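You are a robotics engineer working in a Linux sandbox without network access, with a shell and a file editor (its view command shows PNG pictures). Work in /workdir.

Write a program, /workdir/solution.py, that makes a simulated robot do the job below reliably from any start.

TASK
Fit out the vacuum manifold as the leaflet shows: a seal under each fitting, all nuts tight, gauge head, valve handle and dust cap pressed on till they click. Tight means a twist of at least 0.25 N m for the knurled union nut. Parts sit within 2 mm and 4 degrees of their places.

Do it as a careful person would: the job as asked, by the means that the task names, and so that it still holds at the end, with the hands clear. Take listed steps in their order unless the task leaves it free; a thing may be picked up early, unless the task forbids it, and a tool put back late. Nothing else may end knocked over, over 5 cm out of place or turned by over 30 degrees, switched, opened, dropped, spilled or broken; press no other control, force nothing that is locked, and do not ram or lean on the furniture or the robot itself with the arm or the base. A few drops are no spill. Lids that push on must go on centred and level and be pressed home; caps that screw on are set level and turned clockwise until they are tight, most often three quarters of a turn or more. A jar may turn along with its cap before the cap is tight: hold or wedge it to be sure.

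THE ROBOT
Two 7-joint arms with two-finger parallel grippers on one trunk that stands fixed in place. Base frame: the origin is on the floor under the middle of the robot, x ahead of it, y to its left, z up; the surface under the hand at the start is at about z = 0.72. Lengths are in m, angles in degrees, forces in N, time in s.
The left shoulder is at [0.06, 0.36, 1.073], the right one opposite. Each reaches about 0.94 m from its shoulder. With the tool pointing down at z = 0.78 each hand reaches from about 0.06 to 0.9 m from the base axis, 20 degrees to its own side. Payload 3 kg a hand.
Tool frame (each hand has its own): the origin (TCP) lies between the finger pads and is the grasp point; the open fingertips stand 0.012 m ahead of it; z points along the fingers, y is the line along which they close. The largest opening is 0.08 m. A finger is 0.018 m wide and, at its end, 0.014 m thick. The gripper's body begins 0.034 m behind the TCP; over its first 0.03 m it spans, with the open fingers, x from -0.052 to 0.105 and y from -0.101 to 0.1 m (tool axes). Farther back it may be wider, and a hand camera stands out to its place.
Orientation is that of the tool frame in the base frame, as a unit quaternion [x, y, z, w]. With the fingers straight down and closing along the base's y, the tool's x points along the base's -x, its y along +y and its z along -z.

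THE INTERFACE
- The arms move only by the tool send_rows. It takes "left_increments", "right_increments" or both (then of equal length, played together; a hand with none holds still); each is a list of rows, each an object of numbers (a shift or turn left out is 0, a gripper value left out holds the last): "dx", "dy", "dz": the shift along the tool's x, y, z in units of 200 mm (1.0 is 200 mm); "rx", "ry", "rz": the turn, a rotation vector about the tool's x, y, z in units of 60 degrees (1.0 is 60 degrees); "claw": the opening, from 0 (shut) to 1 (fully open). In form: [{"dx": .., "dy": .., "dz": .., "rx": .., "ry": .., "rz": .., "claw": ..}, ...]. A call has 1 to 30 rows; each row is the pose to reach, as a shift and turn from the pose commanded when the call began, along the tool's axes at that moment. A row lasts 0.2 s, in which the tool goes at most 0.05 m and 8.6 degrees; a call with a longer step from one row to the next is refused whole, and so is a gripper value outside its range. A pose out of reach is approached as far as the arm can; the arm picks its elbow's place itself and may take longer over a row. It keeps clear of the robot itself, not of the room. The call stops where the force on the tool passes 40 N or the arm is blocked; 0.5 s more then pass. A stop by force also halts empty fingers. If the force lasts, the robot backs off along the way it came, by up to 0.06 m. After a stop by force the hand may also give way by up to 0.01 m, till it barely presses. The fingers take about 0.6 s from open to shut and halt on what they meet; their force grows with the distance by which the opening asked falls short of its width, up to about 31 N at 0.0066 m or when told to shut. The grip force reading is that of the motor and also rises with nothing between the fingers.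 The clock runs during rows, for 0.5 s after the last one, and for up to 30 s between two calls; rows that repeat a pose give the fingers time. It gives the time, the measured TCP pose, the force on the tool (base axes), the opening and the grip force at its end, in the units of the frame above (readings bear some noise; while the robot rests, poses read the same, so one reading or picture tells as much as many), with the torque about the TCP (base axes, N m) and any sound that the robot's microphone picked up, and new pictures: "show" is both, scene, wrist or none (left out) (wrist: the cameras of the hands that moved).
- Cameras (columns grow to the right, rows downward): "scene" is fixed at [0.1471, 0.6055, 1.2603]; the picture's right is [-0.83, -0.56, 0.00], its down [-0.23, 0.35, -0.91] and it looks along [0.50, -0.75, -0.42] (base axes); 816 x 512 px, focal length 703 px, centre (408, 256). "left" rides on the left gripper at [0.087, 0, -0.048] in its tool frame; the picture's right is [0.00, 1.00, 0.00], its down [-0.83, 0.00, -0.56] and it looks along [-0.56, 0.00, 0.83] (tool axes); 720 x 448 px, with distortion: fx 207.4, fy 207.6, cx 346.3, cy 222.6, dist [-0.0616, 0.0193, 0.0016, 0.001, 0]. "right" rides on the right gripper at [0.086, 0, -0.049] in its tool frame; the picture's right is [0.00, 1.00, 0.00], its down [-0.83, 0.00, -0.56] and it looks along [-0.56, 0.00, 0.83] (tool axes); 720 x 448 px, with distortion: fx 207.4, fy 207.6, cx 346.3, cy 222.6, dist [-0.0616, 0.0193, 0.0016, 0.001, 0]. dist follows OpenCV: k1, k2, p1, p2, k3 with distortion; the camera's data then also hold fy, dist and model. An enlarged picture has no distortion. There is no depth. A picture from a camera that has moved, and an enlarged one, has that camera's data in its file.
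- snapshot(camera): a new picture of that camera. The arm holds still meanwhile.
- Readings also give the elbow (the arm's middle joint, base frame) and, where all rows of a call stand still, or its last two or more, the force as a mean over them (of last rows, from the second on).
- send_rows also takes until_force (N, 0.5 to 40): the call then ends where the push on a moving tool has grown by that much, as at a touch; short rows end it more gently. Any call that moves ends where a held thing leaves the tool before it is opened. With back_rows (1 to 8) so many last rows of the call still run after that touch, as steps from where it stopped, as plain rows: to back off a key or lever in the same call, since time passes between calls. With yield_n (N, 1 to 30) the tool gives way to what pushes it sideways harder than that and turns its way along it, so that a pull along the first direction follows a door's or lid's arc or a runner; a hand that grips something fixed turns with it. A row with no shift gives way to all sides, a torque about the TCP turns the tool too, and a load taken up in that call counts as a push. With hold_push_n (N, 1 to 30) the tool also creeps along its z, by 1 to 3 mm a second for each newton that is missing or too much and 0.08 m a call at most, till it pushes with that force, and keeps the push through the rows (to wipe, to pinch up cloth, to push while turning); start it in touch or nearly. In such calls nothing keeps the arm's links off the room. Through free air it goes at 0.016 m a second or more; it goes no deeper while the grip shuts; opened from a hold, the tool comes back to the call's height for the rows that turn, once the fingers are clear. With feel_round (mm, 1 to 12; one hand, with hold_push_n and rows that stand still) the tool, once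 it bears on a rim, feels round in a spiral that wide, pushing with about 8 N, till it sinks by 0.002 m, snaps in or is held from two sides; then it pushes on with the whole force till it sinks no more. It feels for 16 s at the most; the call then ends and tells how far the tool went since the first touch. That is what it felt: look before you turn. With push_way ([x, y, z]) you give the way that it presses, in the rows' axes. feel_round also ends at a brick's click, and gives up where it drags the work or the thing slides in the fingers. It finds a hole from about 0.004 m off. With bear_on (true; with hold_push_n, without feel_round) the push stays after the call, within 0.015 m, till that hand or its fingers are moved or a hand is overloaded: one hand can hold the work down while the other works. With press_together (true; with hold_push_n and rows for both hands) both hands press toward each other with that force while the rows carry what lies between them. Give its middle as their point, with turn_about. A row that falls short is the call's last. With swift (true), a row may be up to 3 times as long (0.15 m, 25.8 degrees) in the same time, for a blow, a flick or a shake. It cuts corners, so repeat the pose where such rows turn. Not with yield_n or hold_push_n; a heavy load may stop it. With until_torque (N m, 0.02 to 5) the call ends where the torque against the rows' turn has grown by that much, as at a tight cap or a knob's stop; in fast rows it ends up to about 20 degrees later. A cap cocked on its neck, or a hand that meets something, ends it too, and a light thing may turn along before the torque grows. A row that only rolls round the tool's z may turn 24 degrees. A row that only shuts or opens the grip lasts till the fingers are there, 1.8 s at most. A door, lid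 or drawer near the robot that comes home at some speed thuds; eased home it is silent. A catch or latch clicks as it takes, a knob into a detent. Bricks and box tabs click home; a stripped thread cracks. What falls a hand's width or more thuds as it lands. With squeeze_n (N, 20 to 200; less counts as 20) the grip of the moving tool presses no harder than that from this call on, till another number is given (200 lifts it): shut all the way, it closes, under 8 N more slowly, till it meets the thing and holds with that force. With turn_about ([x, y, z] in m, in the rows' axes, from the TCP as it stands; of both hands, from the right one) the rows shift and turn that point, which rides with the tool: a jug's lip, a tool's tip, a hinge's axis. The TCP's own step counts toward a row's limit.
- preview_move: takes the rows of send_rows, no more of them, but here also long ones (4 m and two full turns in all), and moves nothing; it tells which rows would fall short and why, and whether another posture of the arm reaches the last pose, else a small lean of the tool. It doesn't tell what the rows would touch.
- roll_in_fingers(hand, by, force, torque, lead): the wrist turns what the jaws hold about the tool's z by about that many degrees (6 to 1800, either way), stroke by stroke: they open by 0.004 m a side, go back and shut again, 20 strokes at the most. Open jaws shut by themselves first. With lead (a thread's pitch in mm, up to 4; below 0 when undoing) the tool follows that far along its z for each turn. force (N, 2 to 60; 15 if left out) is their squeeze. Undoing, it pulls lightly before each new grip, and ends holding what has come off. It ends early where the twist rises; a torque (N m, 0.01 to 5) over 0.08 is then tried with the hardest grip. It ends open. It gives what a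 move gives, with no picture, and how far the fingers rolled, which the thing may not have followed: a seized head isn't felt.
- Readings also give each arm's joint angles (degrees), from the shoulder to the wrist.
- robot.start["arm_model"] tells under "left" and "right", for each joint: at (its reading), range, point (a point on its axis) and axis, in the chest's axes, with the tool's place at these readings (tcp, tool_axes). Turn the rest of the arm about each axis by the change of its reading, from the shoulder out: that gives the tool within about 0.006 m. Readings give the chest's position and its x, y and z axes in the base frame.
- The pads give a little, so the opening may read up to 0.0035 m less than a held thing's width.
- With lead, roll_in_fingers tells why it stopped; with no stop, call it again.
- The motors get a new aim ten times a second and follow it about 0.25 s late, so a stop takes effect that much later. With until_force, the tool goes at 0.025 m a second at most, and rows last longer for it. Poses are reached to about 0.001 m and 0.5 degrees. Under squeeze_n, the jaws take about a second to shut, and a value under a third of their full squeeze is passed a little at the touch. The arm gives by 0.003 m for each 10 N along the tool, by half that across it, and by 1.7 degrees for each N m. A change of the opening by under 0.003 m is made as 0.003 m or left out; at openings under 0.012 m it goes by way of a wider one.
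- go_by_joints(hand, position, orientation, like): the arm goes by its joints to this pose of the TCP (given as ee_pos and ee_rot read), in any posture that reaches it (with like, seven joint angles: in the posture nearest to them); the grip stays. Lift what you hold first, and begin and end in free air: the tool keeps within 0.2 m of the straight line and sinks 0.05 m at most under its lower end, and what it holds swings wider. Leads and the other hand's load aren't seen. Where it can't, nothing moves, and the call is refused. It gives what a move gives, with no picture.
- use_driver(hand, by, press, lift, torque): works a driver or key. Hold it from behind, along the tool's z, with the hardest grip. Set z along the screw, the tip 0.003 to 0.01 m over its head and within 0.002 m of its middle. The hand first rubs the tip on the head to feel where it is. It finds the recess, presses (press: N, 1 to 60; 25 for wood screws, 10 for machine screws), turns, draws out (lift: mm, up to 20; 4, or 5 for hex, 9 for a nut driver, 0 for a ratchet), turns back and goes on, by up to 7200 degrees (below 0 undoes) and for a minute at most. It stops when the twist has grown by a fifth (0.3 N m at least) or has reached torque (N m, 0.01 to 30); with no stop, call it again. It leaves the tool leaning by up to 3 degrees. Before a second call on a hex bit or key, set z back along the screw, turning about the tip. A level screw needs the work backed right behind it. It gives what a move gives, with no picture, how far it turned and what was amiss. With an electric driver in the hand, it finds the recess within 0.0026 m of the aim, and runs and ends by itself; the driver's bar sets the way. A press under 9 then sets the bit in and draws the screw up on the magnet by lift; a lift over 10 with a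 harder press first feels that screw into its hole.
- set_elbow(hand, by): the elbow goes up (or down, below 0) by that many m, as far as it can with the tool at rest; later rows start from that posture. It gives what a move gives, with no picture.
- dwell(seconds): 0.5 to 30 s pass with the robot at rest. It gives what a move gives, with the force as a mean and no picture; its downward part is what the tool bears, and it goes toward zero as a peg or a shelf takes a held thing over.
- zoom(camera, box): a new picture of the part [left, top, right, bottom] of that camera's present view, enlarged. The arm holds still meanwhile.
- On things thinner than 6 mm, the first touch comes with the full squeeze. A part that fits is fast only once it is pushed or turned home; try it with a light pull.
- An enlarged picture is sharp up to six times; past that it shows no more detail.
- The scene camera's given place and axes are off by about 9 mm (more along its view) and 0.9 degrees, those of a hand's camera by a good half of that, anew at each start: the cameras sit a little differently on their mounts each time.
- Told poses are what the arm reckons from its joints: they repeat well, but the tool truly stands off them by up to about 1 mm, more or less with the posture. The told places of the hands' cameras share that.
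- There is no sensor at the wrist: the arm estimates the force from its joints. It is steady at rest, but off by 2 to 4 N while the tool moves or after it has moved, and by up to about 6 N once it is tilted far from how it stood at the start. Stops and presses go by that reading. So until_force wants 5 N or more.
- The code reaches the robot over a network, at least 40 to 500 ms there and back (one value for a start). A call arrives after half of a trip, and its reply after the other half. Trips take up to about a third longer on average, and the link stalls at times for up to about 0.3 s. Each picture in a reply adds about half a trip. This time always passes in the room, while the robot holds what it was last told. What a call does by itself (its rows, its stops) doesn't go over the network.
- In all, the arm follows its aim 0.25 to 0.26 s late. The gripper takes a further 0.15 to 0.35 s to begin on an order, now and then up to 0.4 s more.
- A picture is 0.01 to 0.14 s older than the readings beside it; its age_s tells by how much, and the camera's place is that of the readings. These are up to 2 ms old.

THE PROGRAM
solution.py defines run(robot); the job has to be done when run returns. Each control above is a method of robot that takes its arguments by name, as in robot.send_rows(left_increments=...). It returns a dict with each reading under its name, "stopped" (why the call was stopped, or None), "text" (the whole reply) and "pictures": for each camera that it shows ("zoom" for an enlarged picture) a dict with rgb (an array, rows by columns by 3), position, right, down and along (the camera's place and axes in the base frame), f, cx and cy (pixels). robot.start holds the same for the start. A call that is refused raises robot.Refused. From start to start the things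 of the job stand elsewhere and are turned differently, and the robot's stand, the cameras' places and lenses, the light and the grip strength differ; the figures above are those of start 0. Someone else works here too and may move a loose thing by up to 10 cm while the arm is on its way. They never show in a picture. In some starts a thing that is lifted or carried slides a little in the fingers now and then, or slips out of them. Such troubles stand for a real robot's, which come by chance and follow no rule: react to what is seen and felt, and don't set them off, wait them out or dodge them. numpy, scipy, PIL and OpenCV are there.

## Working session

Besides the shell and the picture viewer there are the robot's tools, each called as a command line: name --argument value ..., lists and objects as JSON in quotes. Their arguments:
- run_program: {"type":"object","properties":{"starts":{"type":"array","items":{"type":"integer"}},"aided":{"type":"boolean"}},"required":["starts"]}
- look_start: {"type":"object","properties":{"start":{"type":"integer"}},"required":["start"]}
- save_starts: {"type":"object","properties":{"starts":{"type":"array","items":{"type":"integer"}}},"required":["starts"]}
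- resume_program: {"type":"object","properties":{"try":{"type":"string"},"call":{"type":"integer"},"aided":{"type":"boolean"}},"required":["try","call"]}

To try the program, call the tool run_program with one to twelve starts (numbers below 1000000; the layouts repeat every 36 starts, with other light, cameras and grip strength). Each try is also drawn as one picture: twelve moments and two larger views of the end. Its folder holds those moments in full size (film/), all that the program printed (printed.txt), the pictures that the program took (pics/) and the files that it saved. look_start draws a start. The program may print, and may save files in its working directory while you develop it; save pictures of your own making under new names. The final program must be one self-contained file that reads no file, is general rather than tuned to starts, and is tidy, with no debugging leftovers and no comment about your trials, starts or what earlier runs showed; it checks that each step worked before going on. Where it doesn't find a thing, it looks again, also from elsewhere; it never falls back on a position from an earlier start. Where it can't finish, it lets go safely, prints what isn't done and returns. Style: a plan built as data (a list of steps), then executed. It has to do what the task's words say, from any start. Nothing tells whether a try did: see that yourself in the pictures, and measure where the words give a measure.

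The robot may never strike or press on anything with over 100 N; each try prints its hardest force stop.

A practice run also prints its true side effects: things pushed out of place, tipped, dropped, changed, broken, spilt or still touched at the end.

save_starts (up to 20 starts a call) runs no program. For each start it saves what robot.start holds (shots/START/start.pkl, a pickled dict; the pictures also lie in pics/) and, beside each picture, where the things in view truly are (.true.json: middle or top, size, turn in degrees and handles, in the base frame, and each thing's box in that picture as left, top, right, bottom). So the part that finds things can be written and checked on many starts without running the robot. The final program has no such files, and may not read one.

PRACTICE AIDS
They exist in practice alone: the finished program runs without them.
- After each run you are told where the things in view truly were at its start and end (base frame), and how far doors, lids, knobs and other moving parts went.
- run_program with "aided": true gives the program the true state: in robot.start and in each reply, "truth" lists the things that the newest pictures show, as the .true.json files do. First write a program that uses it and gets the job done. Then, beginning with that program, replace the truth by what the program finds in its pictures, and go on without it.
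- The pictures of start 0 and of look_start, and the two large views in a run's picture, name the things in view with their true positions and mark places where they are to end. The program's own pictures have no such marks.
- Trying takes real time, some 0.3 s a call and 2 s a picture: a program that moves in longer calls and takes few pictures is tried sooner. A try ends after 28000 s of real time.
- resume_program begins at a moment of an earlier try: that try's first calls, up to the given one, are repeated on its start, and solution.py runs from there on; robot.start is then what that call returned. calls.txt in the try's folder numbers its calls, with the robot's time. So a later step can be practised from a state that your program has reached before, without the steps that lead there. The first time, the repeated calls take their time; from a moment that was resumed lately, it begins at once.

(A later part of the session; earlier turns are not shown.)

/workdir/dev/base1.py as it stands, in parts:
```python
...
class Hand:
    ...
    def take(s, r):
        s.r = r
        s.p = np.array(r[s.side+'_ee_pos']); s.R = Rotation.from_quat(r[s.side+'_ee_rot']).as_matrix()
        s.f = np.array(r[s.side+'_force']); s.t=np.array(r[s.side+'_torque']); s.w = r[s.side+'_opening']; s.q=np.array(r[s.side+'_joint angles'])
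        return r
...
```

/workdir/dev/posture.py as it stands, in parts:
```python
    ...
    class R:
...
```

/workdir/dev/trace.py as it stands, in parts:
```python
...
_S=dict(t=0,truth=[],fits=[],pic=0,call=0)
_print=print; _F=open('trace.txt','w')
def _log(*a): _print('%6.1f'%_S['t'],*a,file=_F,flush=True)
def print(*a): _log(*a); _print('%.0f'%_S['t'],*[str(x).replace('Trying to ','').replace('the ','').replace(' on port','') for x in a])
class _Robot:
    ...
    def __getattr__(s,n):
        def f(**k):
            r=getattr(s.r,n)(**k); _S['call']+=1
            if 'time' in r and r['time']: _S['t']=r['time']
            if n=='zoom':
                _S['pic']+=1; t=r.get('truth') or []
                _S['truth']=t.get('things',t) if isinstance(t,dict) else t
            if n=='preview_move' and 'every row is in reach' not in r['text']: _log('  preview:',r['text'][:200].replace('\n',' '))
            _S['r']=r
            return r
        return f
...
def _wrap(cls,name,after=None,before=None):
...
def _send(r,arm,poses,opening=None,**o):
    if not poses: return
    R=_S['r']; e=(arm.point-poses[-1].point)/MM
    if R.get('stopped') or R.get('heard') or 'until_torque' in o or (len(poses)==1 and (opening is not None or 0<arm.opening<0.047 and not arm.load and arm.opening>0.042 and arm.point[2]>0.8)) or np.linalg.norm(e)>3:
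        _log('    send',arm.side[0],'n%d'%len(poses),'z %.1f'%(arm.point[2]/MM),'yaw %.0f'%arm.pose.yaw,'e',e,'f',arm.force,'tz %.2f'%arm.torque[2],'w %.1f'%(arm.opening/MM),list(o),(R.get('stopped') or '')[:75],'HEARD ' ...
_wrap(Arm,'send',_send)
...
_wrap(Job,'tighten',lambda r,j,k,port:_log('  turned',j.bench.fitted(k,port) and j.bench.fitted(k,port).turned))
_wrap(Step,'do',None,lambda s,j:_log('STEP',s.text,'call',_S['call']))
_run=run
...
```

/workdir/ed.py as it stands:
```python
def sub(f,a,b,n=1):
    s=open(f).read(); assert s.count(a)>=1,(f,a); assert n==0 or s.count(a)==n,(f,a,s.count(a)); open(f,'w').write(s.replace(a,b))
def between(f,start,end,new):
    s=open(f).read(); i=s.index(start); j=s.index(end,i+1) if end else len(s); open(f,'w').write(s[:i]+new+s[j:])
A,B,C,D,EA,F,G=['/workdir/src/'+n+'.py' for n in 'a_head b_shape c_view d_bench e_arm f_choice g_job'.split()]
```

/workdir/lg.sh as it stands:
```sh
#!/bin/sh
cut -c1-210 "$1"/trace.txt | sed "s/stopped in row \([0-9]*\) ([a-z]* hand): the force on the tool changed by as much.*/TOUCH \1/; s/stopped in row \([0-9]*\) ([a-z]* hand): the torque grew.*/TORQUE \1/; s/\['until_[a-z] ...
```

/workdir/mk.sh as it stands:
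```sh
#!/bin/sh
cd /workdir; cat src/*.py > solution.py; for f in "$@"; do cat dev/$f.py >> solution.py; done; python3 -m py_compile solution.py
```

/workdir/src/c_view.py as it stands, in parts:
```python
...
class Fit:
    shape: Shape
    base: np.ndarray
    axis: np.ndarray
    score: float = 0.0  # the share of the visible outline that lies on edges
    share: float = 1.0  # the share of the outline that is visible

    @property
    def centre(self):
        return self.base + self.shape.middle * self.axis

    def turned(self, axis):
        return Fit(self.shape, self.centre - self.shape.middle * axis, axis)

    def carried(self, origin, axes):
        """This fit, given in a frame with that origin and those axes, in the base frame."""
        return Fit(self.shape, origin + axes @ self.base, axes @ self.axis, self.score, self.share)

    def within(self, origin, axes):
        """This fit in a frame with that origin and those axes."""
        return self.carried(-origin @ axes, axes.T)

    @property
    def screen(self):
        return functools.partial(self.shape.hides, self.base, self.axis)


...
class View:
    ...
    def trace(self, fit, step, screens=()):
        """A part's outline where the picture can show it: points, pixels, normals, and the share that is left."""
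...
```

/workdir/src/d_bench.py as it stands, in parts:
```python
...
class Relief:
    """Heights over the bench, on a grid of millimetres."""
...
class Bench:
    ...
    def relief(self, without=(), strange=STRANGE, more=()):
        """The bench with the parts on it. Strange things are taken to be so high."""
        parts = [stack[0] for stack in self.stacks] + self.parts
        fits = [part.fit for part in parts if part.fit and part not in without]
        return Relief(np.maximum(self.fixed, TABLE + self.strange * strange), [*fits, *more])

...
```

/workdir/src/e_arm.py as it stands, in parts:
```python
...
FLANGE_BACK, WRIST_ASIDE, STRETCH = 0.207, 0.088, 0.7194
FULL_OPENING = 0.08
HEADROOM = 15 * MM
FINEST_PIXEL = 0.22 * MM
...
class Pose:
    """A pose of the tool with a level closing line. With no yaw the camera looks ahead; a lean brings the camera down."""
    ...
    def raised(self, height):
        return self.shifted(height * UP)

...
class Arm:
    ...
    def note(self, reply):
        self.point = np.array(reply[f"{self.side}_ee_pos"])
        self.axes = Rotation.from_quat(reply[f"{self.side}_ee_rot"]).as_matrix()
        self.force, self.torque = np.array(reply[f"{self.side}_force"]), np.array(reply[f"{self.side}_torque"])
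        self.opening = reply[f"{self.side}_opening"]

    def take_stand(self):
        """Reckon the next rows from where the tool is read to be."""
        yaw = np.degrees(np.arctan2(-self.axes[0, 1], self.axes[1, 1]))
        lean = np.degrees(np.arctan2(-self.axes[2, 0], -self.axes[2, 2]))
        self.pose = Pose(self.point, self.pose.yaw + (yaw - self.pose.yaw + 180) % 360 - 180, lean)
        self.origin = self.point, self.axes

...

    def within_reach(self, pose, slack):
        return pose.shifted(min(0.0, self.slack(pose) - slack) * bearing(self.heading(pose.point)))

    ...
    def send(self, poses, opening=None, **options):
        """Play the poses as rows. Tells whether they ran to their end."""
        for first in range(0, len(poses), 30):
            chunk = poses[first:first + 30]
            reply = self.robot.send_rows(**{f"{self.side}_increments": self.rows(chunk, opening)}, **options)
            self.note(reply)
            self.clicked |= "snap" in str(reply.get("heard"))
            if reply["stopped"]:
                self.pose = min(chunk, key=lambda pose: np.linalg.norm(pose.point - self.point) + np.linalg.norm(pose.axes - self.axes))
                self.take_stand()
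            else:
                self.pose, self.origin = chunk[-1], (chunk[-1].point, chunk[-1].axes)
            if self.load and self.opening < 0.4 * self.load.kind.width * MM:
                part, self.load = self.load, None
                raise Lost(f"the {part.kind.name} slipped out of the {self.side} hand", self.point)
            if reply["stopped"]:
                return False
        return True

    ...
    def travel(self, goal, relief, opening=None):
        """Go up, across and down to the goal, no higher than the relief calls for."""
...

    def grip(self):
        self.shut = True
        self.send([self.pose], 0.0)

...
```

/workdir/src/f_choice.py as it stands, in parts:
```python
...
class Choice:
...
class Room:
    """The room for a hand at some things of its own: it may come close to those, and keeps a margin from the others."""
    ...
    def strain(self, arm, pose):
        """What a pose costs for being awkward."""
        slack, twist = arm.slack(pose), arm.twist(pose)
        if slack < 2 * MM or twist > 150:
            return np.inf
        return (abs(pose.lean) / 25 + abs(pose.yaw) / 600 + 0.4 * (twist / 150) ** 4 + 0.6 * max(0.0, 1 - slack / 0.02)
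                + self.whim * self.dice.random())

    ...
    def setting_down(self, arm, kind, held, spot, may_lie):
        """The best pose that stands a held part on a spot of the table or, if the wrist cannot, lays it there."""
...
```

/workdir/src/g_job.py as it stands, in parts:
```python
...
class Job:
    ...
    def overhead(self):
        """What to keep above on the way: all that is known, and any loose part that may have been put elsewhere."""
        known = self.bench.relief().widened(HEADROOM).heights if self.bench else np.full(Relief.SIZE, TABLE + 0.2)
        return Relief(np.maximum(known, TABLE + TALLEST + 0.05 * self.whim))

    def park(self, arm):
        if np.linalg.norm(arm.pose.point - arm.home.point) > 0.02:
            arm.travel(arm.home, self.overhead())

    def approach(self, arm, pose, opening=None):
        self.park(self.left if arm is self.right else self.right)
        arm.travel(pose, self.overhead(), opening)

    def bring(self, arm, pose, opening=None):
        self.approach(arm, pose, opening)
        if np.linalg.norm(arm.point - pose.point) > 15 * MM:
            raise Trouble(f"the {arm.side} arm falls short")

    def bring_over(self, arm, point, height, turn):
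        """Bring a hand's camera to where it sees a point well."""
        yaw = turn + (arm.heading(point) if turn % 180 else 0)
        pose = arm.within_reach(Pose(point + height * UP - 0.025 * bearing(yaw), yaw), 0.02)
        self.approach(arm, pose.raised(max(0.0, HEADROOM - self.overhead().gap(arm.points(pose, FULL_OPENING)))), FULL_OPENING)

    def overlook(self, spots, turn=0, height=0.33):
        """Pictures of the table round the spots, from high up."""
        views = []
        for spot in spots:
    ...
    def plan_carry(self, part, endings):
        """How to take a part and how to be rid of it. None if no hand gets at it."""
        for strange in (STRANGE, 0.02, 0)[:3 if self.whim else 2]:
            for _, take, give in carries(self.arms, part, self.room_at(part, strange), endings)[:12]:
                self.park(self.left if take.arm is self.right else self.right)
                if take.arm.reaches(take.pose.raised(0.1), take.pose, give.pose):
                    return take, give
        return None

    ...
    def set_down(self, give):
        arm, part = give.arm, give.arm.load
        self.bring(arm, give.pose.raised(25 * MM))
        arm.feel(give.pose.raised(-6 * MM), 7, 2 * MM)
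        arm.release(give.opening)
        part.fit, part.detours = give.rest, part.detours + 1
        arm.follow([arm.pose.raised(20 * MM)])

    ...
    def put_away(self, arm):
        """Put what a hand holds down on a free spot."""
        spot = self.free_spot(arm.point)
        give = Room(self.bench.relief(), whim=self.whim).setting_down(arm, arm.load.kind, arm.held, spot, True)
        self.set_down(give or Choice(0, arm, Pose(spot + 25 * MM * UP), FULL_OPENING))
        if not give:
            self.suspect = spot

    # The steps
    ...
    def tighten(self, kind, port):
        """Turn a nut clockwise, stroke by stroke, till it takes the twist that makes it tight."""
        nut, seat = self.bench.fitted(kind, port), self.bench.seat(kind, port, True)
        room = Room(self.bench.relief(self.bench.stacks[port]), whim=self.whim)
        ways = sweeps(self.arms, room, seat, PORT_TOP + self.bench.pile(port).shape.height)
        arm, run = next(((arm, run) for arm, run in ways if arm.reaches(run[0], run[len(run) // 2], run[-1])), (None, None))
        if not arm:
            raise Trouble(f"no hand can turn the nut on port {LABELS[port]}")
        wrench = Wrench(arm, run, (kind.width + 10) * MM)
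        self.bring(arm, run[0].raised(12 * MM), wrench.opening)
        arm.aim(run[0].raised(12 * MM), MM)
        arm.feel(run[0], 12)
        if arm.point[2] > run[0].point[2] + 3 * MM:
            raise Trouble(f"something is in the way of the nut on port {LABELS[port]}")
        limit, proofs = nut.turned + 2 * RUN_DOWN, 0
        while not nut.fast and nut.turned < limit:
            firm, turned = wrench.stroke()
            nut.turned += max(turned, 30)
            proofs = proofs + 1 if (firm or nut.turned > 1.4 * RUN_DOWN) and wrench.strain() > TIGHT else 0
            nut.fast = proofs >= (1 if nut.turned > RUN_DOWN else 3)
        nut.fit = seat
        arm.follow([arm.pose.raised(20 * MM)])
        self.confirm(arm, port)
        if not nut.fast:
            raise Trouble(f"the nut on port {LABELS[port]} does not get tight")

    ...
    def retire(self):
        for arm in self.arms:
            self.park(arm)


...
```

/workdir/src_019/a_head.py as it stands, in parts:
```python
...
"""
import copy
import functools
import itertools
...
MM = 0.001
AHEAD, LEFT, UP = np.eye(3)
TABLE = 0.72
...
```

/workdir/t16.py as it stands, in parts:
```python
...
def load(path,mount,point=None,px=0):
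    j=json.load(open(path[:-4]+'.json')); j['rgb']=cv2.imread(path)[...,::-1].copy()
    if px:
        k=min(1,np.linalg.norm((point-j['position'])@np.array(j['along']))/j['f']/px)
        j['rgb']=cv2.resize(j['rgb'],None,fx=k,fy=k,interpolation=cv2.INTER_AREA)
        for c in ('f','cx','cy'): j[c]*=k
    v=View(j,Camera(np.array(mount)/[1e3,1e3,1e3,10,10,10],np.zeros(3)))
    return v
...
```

run_program --starts '[26]' --aided true

```text
start 26: the program ran to its end; ended at 164 s after 94 calls; force stops 0; side effects: none; picture: runs/022_start26/film.png
truly, at the start (base frame, m): centring seal middle [0.497, -0.141, 0.726], turned -144.0 degrees; sensor tube middle [0.571, 0.045, 0.747], turned -90.0 degrees; centring seal middle [0.754, 0.026, 0.726], turned -175.0 degrees; brass vent valve middle [0.615, -0.096, 0.744], turned -148.0 degrees; centring seal middle [0.598, 0.147, 0.726], turned 9.0 degrees; copper hose barb middle [0.706, 0.213, 0.747], turned -9.0 degrees; centring seal middle [0.633, -0.272, 0.726], turned 164.0 degrees; blue blanking stub middle [0.553, -0.234, 0.737], turned -100.0 degrees; knurled union nut middle [0.426, -0.395, 0.731], turned -123.0 degrees; knurled union nut middle [0.711, -0.407, 0.731], turned 30.0 degrees; knurled union nut middle [0.558, -0.321, 0.731], turned -67.0 degrees; knurled union nut middle [0.789, -0.47, 0.731], turned 18.0 degrees; green gauge head middle [0.697, -0.486, 0.742], turned -104.0 degrees; black valve handle middle [0.735, 0.086, 0.727], turned -45.0 degrees; red dust cap middle [0.639, 0.012, 0.73], turned 160.0 degrees
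truly, at the end (base frame, m): centring seal middle [0.497, -0.141, 0.726], turned -144.0 degrees; sensor tube middle [0.571, 0.045, 0.747], turned -90.0 degrees; centring seal middle [0.754, 0.026, 0.726], turned -175.0 degrees; brass vent valve middle [0.615, -0.096, 0.744], turned -148.0 degrees; centring seal middle [0.598, 0.147, 0.726], turned 9.0 degrees; copper hose barb middle [0.706, 0.213, 0.747], turned -9.0 degrees; centring seal middle [0.633, -0.272, 0.726], turned 164.0 degrees; blue blanking stub middle [0.553, -0.234, 0.737], turned -100.0 degrees; knurled union nut middle [0.426, -0.395, 0.731], turned -123.0 degrees; knurled union nut middle [0.711, -0.407, 0.731], turned 30.0 degrees; knurled union nut middle [0.558, -0.321, 0.731], turned -67.0 degrees; knurled union nut middle [0.789, -0.47, 0.731], turned 18.0 degrees; green gauge head middle [0.697, -0.486, 0.742], turned -104.0 degrees; black valve handle middle [0.735, 0.086, 0.727], turned -45.0 degrees; red dust cap middle [0.639, 0.012, 0.73], turned 160.0 degrees; black grooved roller middle [0.605, 0.47, 0.74], turned -90.0 degrees
00, 7, 65, 117]
r 0.46 -0.04 y0 l-54 pv1 err 1 sw -16 ez 1.26 [45, 40, -19, 95, 32, 99, 14]
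r 0.60 -0.10 y0 l0 pv1 err 1 sw -17 ez 1.32 [56, 29, -31, 116, 22, 41, 11]
r 0.60 -0.10 y90 l28 pv1 err 0 sw -1 ez 1.33 [17, 24, 6, 121, 47, 34, -107]
r 0.46 -0.04 y70 l-52 pv1 err 0 sw -9 ez 1.26 [60, 40, -16, 95, -11, 94, -23]
r 0.43 0.10 y50 l0 pv1 err 1 sw -6 ez 1.33 [64, 24, -12, 118, 8, 38, -4]
  set_elbow 1.1s err 1 sw -6 ez 1.33 [64, 24, -12, 118, 8, 38, -4]
r 0.60 -0.10 y180 l36 pv1 err 1 sw 7 ez 1.24 [14, 44, 10, 82, 7, 88, -159]
r 0.46 -0.30 y0 l40 pv1 err 2 sw -55 ez 1.27 [113, 49, -79, 158, 140, 27, -86]
r 0.46 -0.43 y0 l0 pv1 err 2 sw -36 ez 1.33 [84, 34, -85, 151, 57, 42, -49]
r 0.46 -0.43 y0 l28 pv1 err 3 sw -25 ez 1.36 [86, 22, -82, 155, 113, 19, -101]
r 0.60 -0.10 y0 l0 pv1 err 1 sw -44 ez 1.26 [83, 47, -62, 113, 54, 55, -7]
  set_elbow 2.1s err 1 sw -6 ez 1.32 [38, 25, -13, 117, 9, 39, 20]
r 0.60 -0.10 y-90 l-44 pv1 err 1 sw -6 ez 1.32 [23, 25, -5, 120, 73, 46, 51]
r 0.60 -0.10 y0 l0 pv1 err 1 sw -5 ez 1.33 [35, 25, -10, 116, 7, 39, 21]
r 0.60 -0.10 y90 l-44 pv1 err 1 sw 0 ez 1.27 [40, 39, -5, 94, -32, 78, -39]
r 0.60 -0.10 y0 l0 pv1 err 1 sw -5 ez 1.32 [36, 25, -10, 117, 8, 39, 21]
r 0.60 -0.10 y180 l-44 pv1 err 1 sw -1 ez 1.33 [36, 24, -13, 122, -114, 14, -44]
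r 0.60 -0.10 y0 l0 pv1 err 1 sw -6 ez 1.32 [37, 25, -11, 117, 8, 39, 21]
r 0.70 -0.10 y200 l0 pv1 err 0 sw 16 ez 1.26 [4, 41, 22, 93, -18, 50, -167]
r 0.70 -0.10 y-60 l0 pv1 err 1 sw -18 ez 1.26 [42, 41, -24, 93, 21, 50, 70]
r 0.70 -0.10 y0 l0 pv1 err 0 sw -10 ez 1.27 [34, 39, -14, 93, 12, 49, 15]
  set_elbow 1.0s err 0 sw -10 ez 1.27 [34, 39, -14, 93, 12, 49, 15]
home err 1 sw 23 ez 1.35 [10, -46, -30, 158, -23, 66, -3]
  set_elbow 1.3s err 2 sw 14 ez 1.36 [-1, -42, -20, 158, -14, 63, -10]
l 0.60 -0.06 y0 l0 pv1 err 0 sw 3 ez 1.27 [41, 37, -4, 95, 3, 48, 36]
l 0.60 -0.06 y-91 l36 pv1 err 0 sw -34 ez 1.25 [-11, 48, 49, 110, -1, 19, -68]
l 0.46 -0.04 y0 l-54 pv1 err 0 sw -7 ez 1.23 [24, 47, 13, 84, 20, 96, 32]
l 0.46 -0.04 y-30 l-54 pv1 err 1 sw -12 ez 1.19 [32, 55, 15, 67, 1, 111, 16]
  set_elbow 1.1s err 0 sw -12 ez 1.19 [32, 55, 15, 67, 1, 111, 16]
l 0.46 -0.04 y-30 l-54 pv1 err 1 sw -12 ez 1.19 [32, 55, 15, 67, 1, 111, 16]
l 0.46 -0.04 y0 l-54 pv1 err 0 sw -7 ez 1.23 [24, 47, 14, 84, 20, 96, 32]
l 0.60 -0.06 y0 l0 pv1 err 1 sw -2 ez 1.27 [36, 37, 3, 95, -2, 48, 40]
  set_elbow 1.0s err 1 sw -2 ez 1.27 [36, 37, 3, 95, -2, 48, 40]
home err 3 sw -17 ez 1.36 [2, -43, -23, 158, -17, 63, -8]
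```

```bash
cd /workdir && awk '$2>589 && $2<597' runs/021_start26/calls.txt; awk '$2>1040 && $2<1048' runs/021_start28/calls.txt; grep "preview:" runs/021_start28/trace.txt | cut -c1-200 | sed -n '1,3p;20,22p'; grep "preview:" runs/021_start26/trace.txt | cut -c1-200 | sed -n '1,3p;40,42p'
cat > dev/posture2.py <<'E'


def run(robot):
    def show(r,tag):
        print(tag,[(s,[round(q) for q in r[s+'_joint angles']],r[s+'_elbow'],r[s+'_ee_pos']) for s in ('left','right')], r.get('stopped'))
    show(robot.start,'start')
    for s in ('left','right'):
        if robot.start[s+'_ee_pos'][2]<0.95:
            for k in range(3):
                r=robot.set_elbow(hand=s,by=0.4); show(r,'elbow'); print(r['text'][:300])
E
./mk.sh posture2
```

```text
260 590.1 s send_rows
261 591.0 s send_rows
262 592.4 s send_rows
263 595.4 s send_rows
264 596.5 s send_rows
489 1040.1 s send_rows
490 1041.5 s send_rows
491 1042.4 s send_rows
492 1043.8 s send_rows
493 1044.9 s send_rows
494 1046.4 s send_rows
495 1047.4 s send_rows
 488.7   preview: right hand would fall short: row 1, 2, 3 (row 1: joint 1 at its end (1 is at the shoulder); short by 0.046 m and 21.0 degrees; another posture of the arm reaches the last pose)
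 488.7   preview: right hand would fall short: row 1, 2, 3 (row 1: joint 1 at its end (1 is at the shoulder); short by 0.045 m and 20.0 degrees; another posture of the arm reaches the last pose)
 488.7   preview: right hand would fall short: row 1, 2, 3, 4 (row 1: joint 1 at its end (1 is at the shoulder); short by 0.044 m and 20.0 degrees; another posture of the arm reaches the last pose)
 997.1   preview: right hand would fall short: row 4, 5 (row 4: joint 1, 2 at its end (1 is at the shoulder); short by 0.016 m and 11.0 degrees; another posture of the arm reaches the last pose)
 997.1   preview: right hand would fall short: row 4, 5 (row 4: joint 1, 2 at its end (1 is at the shoulder); short by 0.017 m and 11.0 degrees; another posture of the arm reaches the last pose)
 997.1   preview: right hand would fall short: row 4, 5 (row 4: joint 1, 2 at its end (1 is at the shoulder); short by 0.008 m and 5.0 degrees; another posture of the arm reaches the last pose)
 496.1   preview: left hand would fall short: row 5 (row 5: joint 1 at its end (1 is at the shoulder); short by 0.029 m and 4.0 degrees; another posture of the arm reaches the last pose)
 496.1   preview: left hand would fall short: row 5 (row 5: joint 1 at its end (1 is at the shoulder); short by 0.029 m and 4.0 degrees; another posture of the arm reaches the last pose)
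 496.1   preview: left hand would fall short: row 5 (row 5: joint 1 at its end (1 is at the shoulder); short by 0.03 m and 5.0 degrees; another posture of the arm reaches the last pose)
```

resume_program --try "021_start26" --call 263 --aided true

```text
start 26: the program ran to its end; ended at 599 s after 3 calls; force stops 0; side effects: vm head is still touched; picture: runs/023_start26/film.png
truly, at the start (base frame, m): centring seal middle [0.497, -0.141, 0.726], turned -144.0 degrees; sensor tube middle [0.571, 0.045, 0.747], turned -90.0 degrees; centring seal middle [0.754, 0.026, 0.726], turned -175.0 degrees; brass vent valve middle [0.615, -0.096, 0.744], turned -148.0 degrees; centring seal middle [0.598, 0.147, 0.726], turned 9.0 degrees; copper hose barb middle [0.706, 0.213, 0.747], turned -9.0 degrees; centring seal middle [0.633, -0.272, 0.726], turned 164.0 degrees; blue blanking stub middle [0.553, -0.234, 0.737], turned -100.0 degrees; knurled union nut middle [0.426, -0.395, 0.731], turned -123.0 degrees; knurled union nut middle [0.711, -0.407, 0.731], turned 30.0 degrees; knurled union nut middle [0.558, -0.321, 0.731], turned -67.0 degrees; knurled union nut middle [0.789, -0.47, 0.731], turned 18.0 degrees; green gauge head middle [0.697, -0.486, 0.742], turned -104.0 degrees; black valve handle middle [0.735, 0.086, 0.727], turned -45.0 degrees; red dust cap middle [0.639, 0.012, 0.73], turned 160.0 degrees
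truly, at the end (base frame, m): centring seal middle [0.497, -0.141, 0.726], turned -144.0 degrees; sensor tube middle [0.458, 0.075, 0.747], turned 62.0 degrees; centring seal middle [0.754, 0.026, 0.726], turned -175.0 degrees; brass vent valve middle [0.435, -0.264, 0.744], turned -168.0 degrees; centring seal middle [0.598, 0.147, 0.726], turned 9.0 degrees; copper hose barb middle [0.706, 0.213, 0.747], turned -9.0 degrees; centring seal middle [0.633, -0.272, 0.726], turned 164.0 degrees; blue blanking stub middle [0.506, -0.202, 0.737], turned -131.0 degrees; knurled union nut middle [0.426, -0.395, 0.731], turned -123.0 degrees; knurled union nut middle [0.711, -0.407, 0.731], turned 30.0 degrees; knurled union nut middle [0.558, -0.321, 0.731], turned -67.0 degrees; knurled union nut middle [0.789, -0.47, 0.731], turned 18.0 degrees; green gauge head middle [0.516, -0.041, 0.819], turned -86.0 degrees; black valve handle middle [0.735, 0.086, 0.727], turned -45.0 degrees; red dust cap middle [0.54, -0.034, 0.73], turned 174.0 degrees; black grooved roller middle [0.605, 0.302, 0.74], turned -90.0 degrees
start [('left', [164, -91, -91, 94, -80, 102, 42], [0.386, 0.369, 1.0649], [0.5119, -0.0368, 0.8391]), ('right', [26, -55, -43, 156, -36, 74, 10], [-0.115, -0.5111, 1.304], [0.36, -0.4788, 1.0514])] None
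elbow [('left', [164, -90, -92, 94, -79, 101, 42], [0.386, 0.37, 1.07], [0.5118, -0.037, 0.8389]), ('right', [26, -55, -43, 156, -36, 74, 10], [-0.115, -0.5111, 1.304], [0.3599, -0.479, 1.0513])] None
time: 596.4
left_ee_pos: [0.5118, -0.037, 0.8389]
left_ee_rot: [0.314, 0.938, 0.047, -0.141]
left_force: [-0.4, 0.3, -0.7]
left_torque: [0.05, -0.12, -0.04]
left_opening: 0.0368
left_grasp_force: 32.1
left_joint angles: [163.7, -90.1, -92.0, 94.4, -78.9, 100.8, 42.1]
left_elbow: [0.386, 0.37, 1.07]

elbow [('left', [164, -90, -92, 94, -79, 101, 42], [0.386, 0.37, 1.07], [0.5118, -0.0369, 0.8388]), ('right', [26, -55, -43, 156, -36, 74, 10], [-0.115, -0.5111, 1.304], [0.36, -0.479, 1.0513])] None
time: 597.4
left_ee_pos: [0.5118, -0.0369, 0.8388]
left_ee_rot: [0.314, 0.938, 0.047, -0.142]
left_force: [-0.4, 0.3, -0.7]
left_torque: [0.04, -0.13, -0.03]
left_opening: 0.0368
left_grasp_force: 32.1
left_joint angles: [163.7, -90.1, -92.0, 94.4, -78.9, 100.9, 42.1]
left_elbow: [0.386, 0.37, 1.07]
elbow [('left', [164, -90, -92, 94, -79, 101, 42], [0.386, 0.37, 1.07], [0.5118, -0.0369, 0.8388]), ('right', [26, -55, -43, 156, -36, 74, 10], [-0.115, -0.5111, 1.304], [0.36, -0.479, 1.0513])] None
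time: 598.4
left_ee_pos: [0.5118, -0.0369, 0.8388]
left_ee_rot: [0.314, 0.938, 0.047, -0.142]
left_force: [-0.4, 0.3, -0.7]
left_torque: [0.05, -0.13, -0.04]
left_opening: 0.0368
left_grasp_force: 32.5
left_joint angles: [163.7, -90.1, -92.0, 94.4, -78.9, 100.9, 42.1]
left_elbow: [0.386, 0.37, 1.07]
```

```bash
cd /workdir && cat ed.py && cat > e1.py <<'E'
from ed import *
sub(EA,'''FULL_OPENING = 0.08
''','''HOME_JOINTS = [-22, -40, 0, 158, 0, 62, -22]
FULL_OPENING = 0.08
''')
sub(EA,'''        self.opening = reply[f"{self.side}_opening"]
''','''        self.opening, self.joints = reply[f"{self.side}_opening"], reply[f"{self.side}_joint angles"]
''')
sub(EA,'''    def within_reach(self, pose, slack):''','''    @property
    def wound(self):
        """Whether the elbow has swung far out to one side."""
        return abs(self.joints[2]) > 50

    def within_reach(self, pose, slack):''')
sub(EA,'''            if self.load and self.opening < 0.4 * self.load.kind.width * MM:''','''            if self.load and (self.opening < 0.4 * self.load.kind.width * MM or "left the tool" in str(reply["stopped"])):''')
sub(EA,'''    def grip(self):''','''    def go_home(self, relief):
        """Go out of the other arm's way, and take up the posture with the elbow on top."""
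        self.travel(self.home, relief)
        if abs(self.joints[2]) > 12 and self.point[2] > self.home.point[2] - 0.05:
            with contextlib.suppress(self.robot.Refused):
                self.note(self.robot.go_by_joints(hand=self.side, position=self.home.point.tolist(), like=HOME_JOINTS,
                                                  orientation=Rotation.from_matrix(self.home.axes).as_quat().tolist()))
                self.pose = self.home
                self.take_stand()

    def grip(self):''')
sub(A,'import copy\n','import contextlib\nimport copy\n')
between(G,'    def park(self, arm):','    def bring(self, arm','''    def park(self, arm):
        if np.linalg.norm(arm.pose.point - arm.home.point) > 0.02:
            arm.go_home(self.overhead())

    def ready(self, arm):
        """Clear the other arm out of the way, and bring this one into a good posture."""
        self.park(self.left if arm is self.right else self.right)
        if arm.wound:
            self.park(arm)

    def reaches(self, arm, *poses):
        self.ready(arm)
        return arm.reaches(*poses)

    def approach(self, arm, pose, opening=None):
        for _ in range(2):
            self.ready(arm)
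            arm.travel(pose, self.overhead(), opening)
            if not (arm.wound and arm.joints[1] < 0):
                break

''')
sub(G,'''                self.park(self.left if take.arm is self.right else self.right)
                if take.arm.reaches(take.pose.raised(0.1), take.pose, give.pose):''','''                if self.reaches(take.arm, take.pose.raised(0.1), take.pose, give.pose):''')
sub(G,'if arm.reaches(run[0], run[len(run) // 2], run[-1])), (None, None))','if self.reaches(arm, run[0], run[len(run) // 2], run[-1])), (None, None))')
sub(F,'''0.6 * max(0.0, 1 - slack / 0.02)
                + self.whim * self.dice.random())''','''0.6 * max(0.0, 1 - slack / 0.02)
                + 10 * max(0.0, slack - 0.38) + self.whim * self.dice.random())''')
sub(G,'''        give = Room(self.bench.relief(), whim=self.whim).setting_down(arm, arm.load.kind, arm.held, spot, True)
        self.set_down(give or Choice(0, arm, Pose(spot + 25 * MM * UP), FULL_OPENING))
        if not give:
            self.suspect = spot
''','''        give = Room(self.bench.relief(), whim=self.whim).setting_down(arm, arm.load.kind, arm.held, spot, True)
        if not (give and self.reaches(arm, give.pose)):
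            give, self.suspect = Choice(0, arm, Pose(spot + 25 * MM * UP), FULL_OPENING), spot
        self.set_down(give)
''')
E
python3 e1.py && cat >> dev/trace.py <<'E'
E
python3 - <<'E'
s=open('/workdir/dev/trace.py').read()
s=s.replace("_wrap(Step,'do'","""_wrap(Arm,'travel',lambda r,a,g,*x:abs(a.joints[2])>40 and _log('   wound',a.side[0],[round(q) for q in a.joints],g.point/MM,'y%.0f l%.0f'%(g.yaw,g.lean)))
_wrap(Step,'do'""")
s=s.replace("            _S['r']=r\n","            if n=='go_by_joints': _log('   by joints',k['hand'][0],[round(q) for q in _S['j'][k['hand']+'_joint angles']],'>',[round(q) for q in r[k['hand']+'_joint angles']],r['stopped'] or '')\n            if 'left_joint angles' in r: _S['j']=r\n            _S['r']=r\n")
s=s.replace("r=getattr(s.r,n)(**k); _S['call']+=1","""_S['call']+=1
            try: r=getattr(s.r,n)(**k)
            except s.Refused as e: _log('   REFUSED',n,str(e)[:150]); raise""")
s=s.replace("(R.get('stopped') or '')[:75]","(R.get('stopped') or '')[:105]")
open('/workdir/dev/trace.py','w').write(s)
E
cat > dev/posture2.py <<'E'


def run(robot):
    rb=_Robot(robot); robot.start['pictures']={s:robot.snapshot(camera=s)['pictures'][s] for s in ('left','right')}
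    job=Job(rb); job.overhead=lambda:Relief(np.full(Relief.SIZE,TABLE+0.1))
    l,r=job.left,job.right
    for arm,a in [(l,(0.46,-0.04,0,-54)),(r,(0.6,-0.1,0,0)),(r,(0.46,-0.3,0,40)),(r,(0.46,-0.43,0,28)),(r,(0.43,0.1,50,0)),(l,(0.5,-0.2,-60,0)),(r,(0.8,-0.6,0,0)),(l,(0.8,0.2,0,0))]:
        job.approach(arm,Pose(np.array([*a[:2],0.86]),*a[2:])); _print(round(_S['t']),arm.side,a,arm.joints)
    job.retire()
E
./mk.sh trace posture2
```

```text
def sub(f,a,b,n=1):
    s=open(f).read(); assert s.count(a)>=1,(f,a); assert n==0 or s.count(a)==n,(f,a,s.count(a)); open(f,'w').write(s.replace(a,b))
def between(f,start,end,new):
    s=open(f).read(); i=s.index(start); j=s.index(end,i+1) if end else len(s); open(f,'w').write(s[:i]+new+s[j:])
A,B,C,D,EA,F,G=['/workdir/src/'+n+'.py' for n in 'a_head b_shape c_view d_bench e_arm f_choice g_job'.split()]
```

resume_program --try "021_start26" --call 263 --aided true

```text
start 26: the program ran to its end; ended at 687 s after 24 calls; force stops 0; side effects: vm head is still touched; picture: runs/024_start26/film.png
truly, at the start (base frame, m): centring seal middle [0.497, -0.141, 0.726], turned -144.0 degrees; sensor tube middle [0.571, 0.045, 0.747], turned -90.0 degrees; centring seal middle [0.754, 0.026, 0.726], turned -175.0 degrees; brass vent valve middle [0.615, -0.096, 0.744], turned -148.0 degrees; centring seal middle [0.598, 0.147, 0.726], turned 9.0 degrees; copper hose barb middle [0.706, 0.213, 0.747], turned -9.0 degrees; centring seal middle [0.633, -0.272, 0.726], turned 164.0 degrees; blue blanking stub middle [0.553, -0.234, 0.737], turned -100.0 degrees; knurled union nut middle [0.426, -0.395, 0.731], turned -123.0 degrees; knurled union nut middle [0.711, -0.407, 0.731], turned 30.0 degrees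; knurled union nut middle [0.558, -0.321, 0.731], turned -67.0 degrees; knurled union nut middle [0.789, -0.47, 0.731], turned 18.0 degrees; green gauge head middle [0.697, -0.486, 0.742], turned -104.0 degrees; black valve handle middle [0.735, 0.086, 0.727], turned -45.0 degrees; red dust cap middle [0.639, 0.012, 0.73], turned 160.0 degrees
truly, at the end (base frame, m): centring seal middle [0.497, -0.141, 0.726], turned -144.0 degrees; sensor tube middle [0.458, 0.075, 0.747], turned 62.0 degrees; centring seal middle [0.754, 0.026, 0.726], turned -175.0 degrees; brass vent valve middle [0.435, -0.264, 0.744], turned -168.0 degrees; centring seal middle [0.598, 0.147, 0.726], turned 9.0 degrees; copper hose barb middle [0.706, 0.213, 0.747], turned -9.0 degrees; centring seal middle [0.633, -0.272, 0.726], turned 164.0 degrees; blue blanking stub middle [0.506, -0.202, 0.737], turned -131.0 degrees; knurled union nut middle [0.426, -0.395, 0.731], turned -123.0 degrees; knurled union nut middle [0.711, -0.407, 0.731], turned 30.0 degrees; knurled union nut middle [0.558, -0.321, 0.731], turned -67.0 degrees; knurled union nut middle [0.789, -0.47, 0.731], turned 18.0 degrees; green gauge head middle [0.371, 0.48, 1.033], turned -57.0 degrees; black valve handle middle [0.735, 0.086, 0.727], turned -45.0 degrees; red dust cap middle [0.54, -0.034, 0.73], turned 174.0 degrees; black grooved roller middle [0.605, 0.47, 0.74], turned -90.0 degrees
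610 left (0.46, -0.04, 0, -54) [12.4, 51.2, 29.5, 84.1, 10.0, 92.7, 37.9]
620 right (0.6, -0.1, 0, 0) [60.3, 31.5, -35.5, 115.5, 27.4, 41.3, 7.5]
623 right (0.46, -0.3, 0, 40) [113.3, 54.6, -76.5, 158.2, 140.9, 30.9, -82.1]
644 right (0.46, -0.43, 0, 28) [46.3, 7.5, -46.0, 150.0, 128.3, 5.7, -125.4]
648 right (0.43, 0.1, 50, 0) [84.3, 29.4, -33.5, 117.8, 25.2, 39.9, -15.5]
662 left (0.5, -0.2, -60, 0) [28.1, 47.8, 30.1, 85.4, -26.8, 54.0, 6.3]
672 right (0.8, -0.6, 0, 0) [-18.6, 57.9, 0.9, 59.3, -0.8, 62.7, -17.8]
682 left (0.8, 0.2, 0, 0) [2.7, 53.4, 14.0, 69.5, -13.0, 58.8, 18.1]
```

```bash
cd /workdir && ./lg.sh runs/024_start26
```

```text
 602.1 wound l [52, -84, -57, 153, -57, 99, 29] [360. 480. 1050.] y0 l0
 605.1 by joints l [52, -84, -57, 153, -57, 99, 29] > [-22, -40, 0, 159, 0, 62, -22] 
 623.3 wound r [113, 55, -76, 158, 141, 31, -82] [460. -300. 860.] y0 l40
 627.3 wound r [112, 54, -138, 156, 35, 72, -52] [360. -480. 1050.] y0 l0
 633.0 by joints r [112, 54, -138, 156, 35, 72, -52] > [-22, -40, 0, 159, 0, 62, -22] 
 636.5 wound r [103, -18, -109, 167, 28, -24, -40] [460. -430. 860.] y0 l28
 643.7 wound r [46, 8, -46, 150, 128, 6, -125] [460. -430. 860.] y0 l28
 653.7 wound r [31, -59, -47, 156, -40, 77, 13] [360. -480. 1050.] y0 l0
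 656.1 by joints r [31, -59, -47, 156, -40, 77, 13] > [-22, -40, 0, 159, 0, 62, -22] 
```

```bash
cd /workdir && ./mk.sh trace
```

```text
(no output)
```

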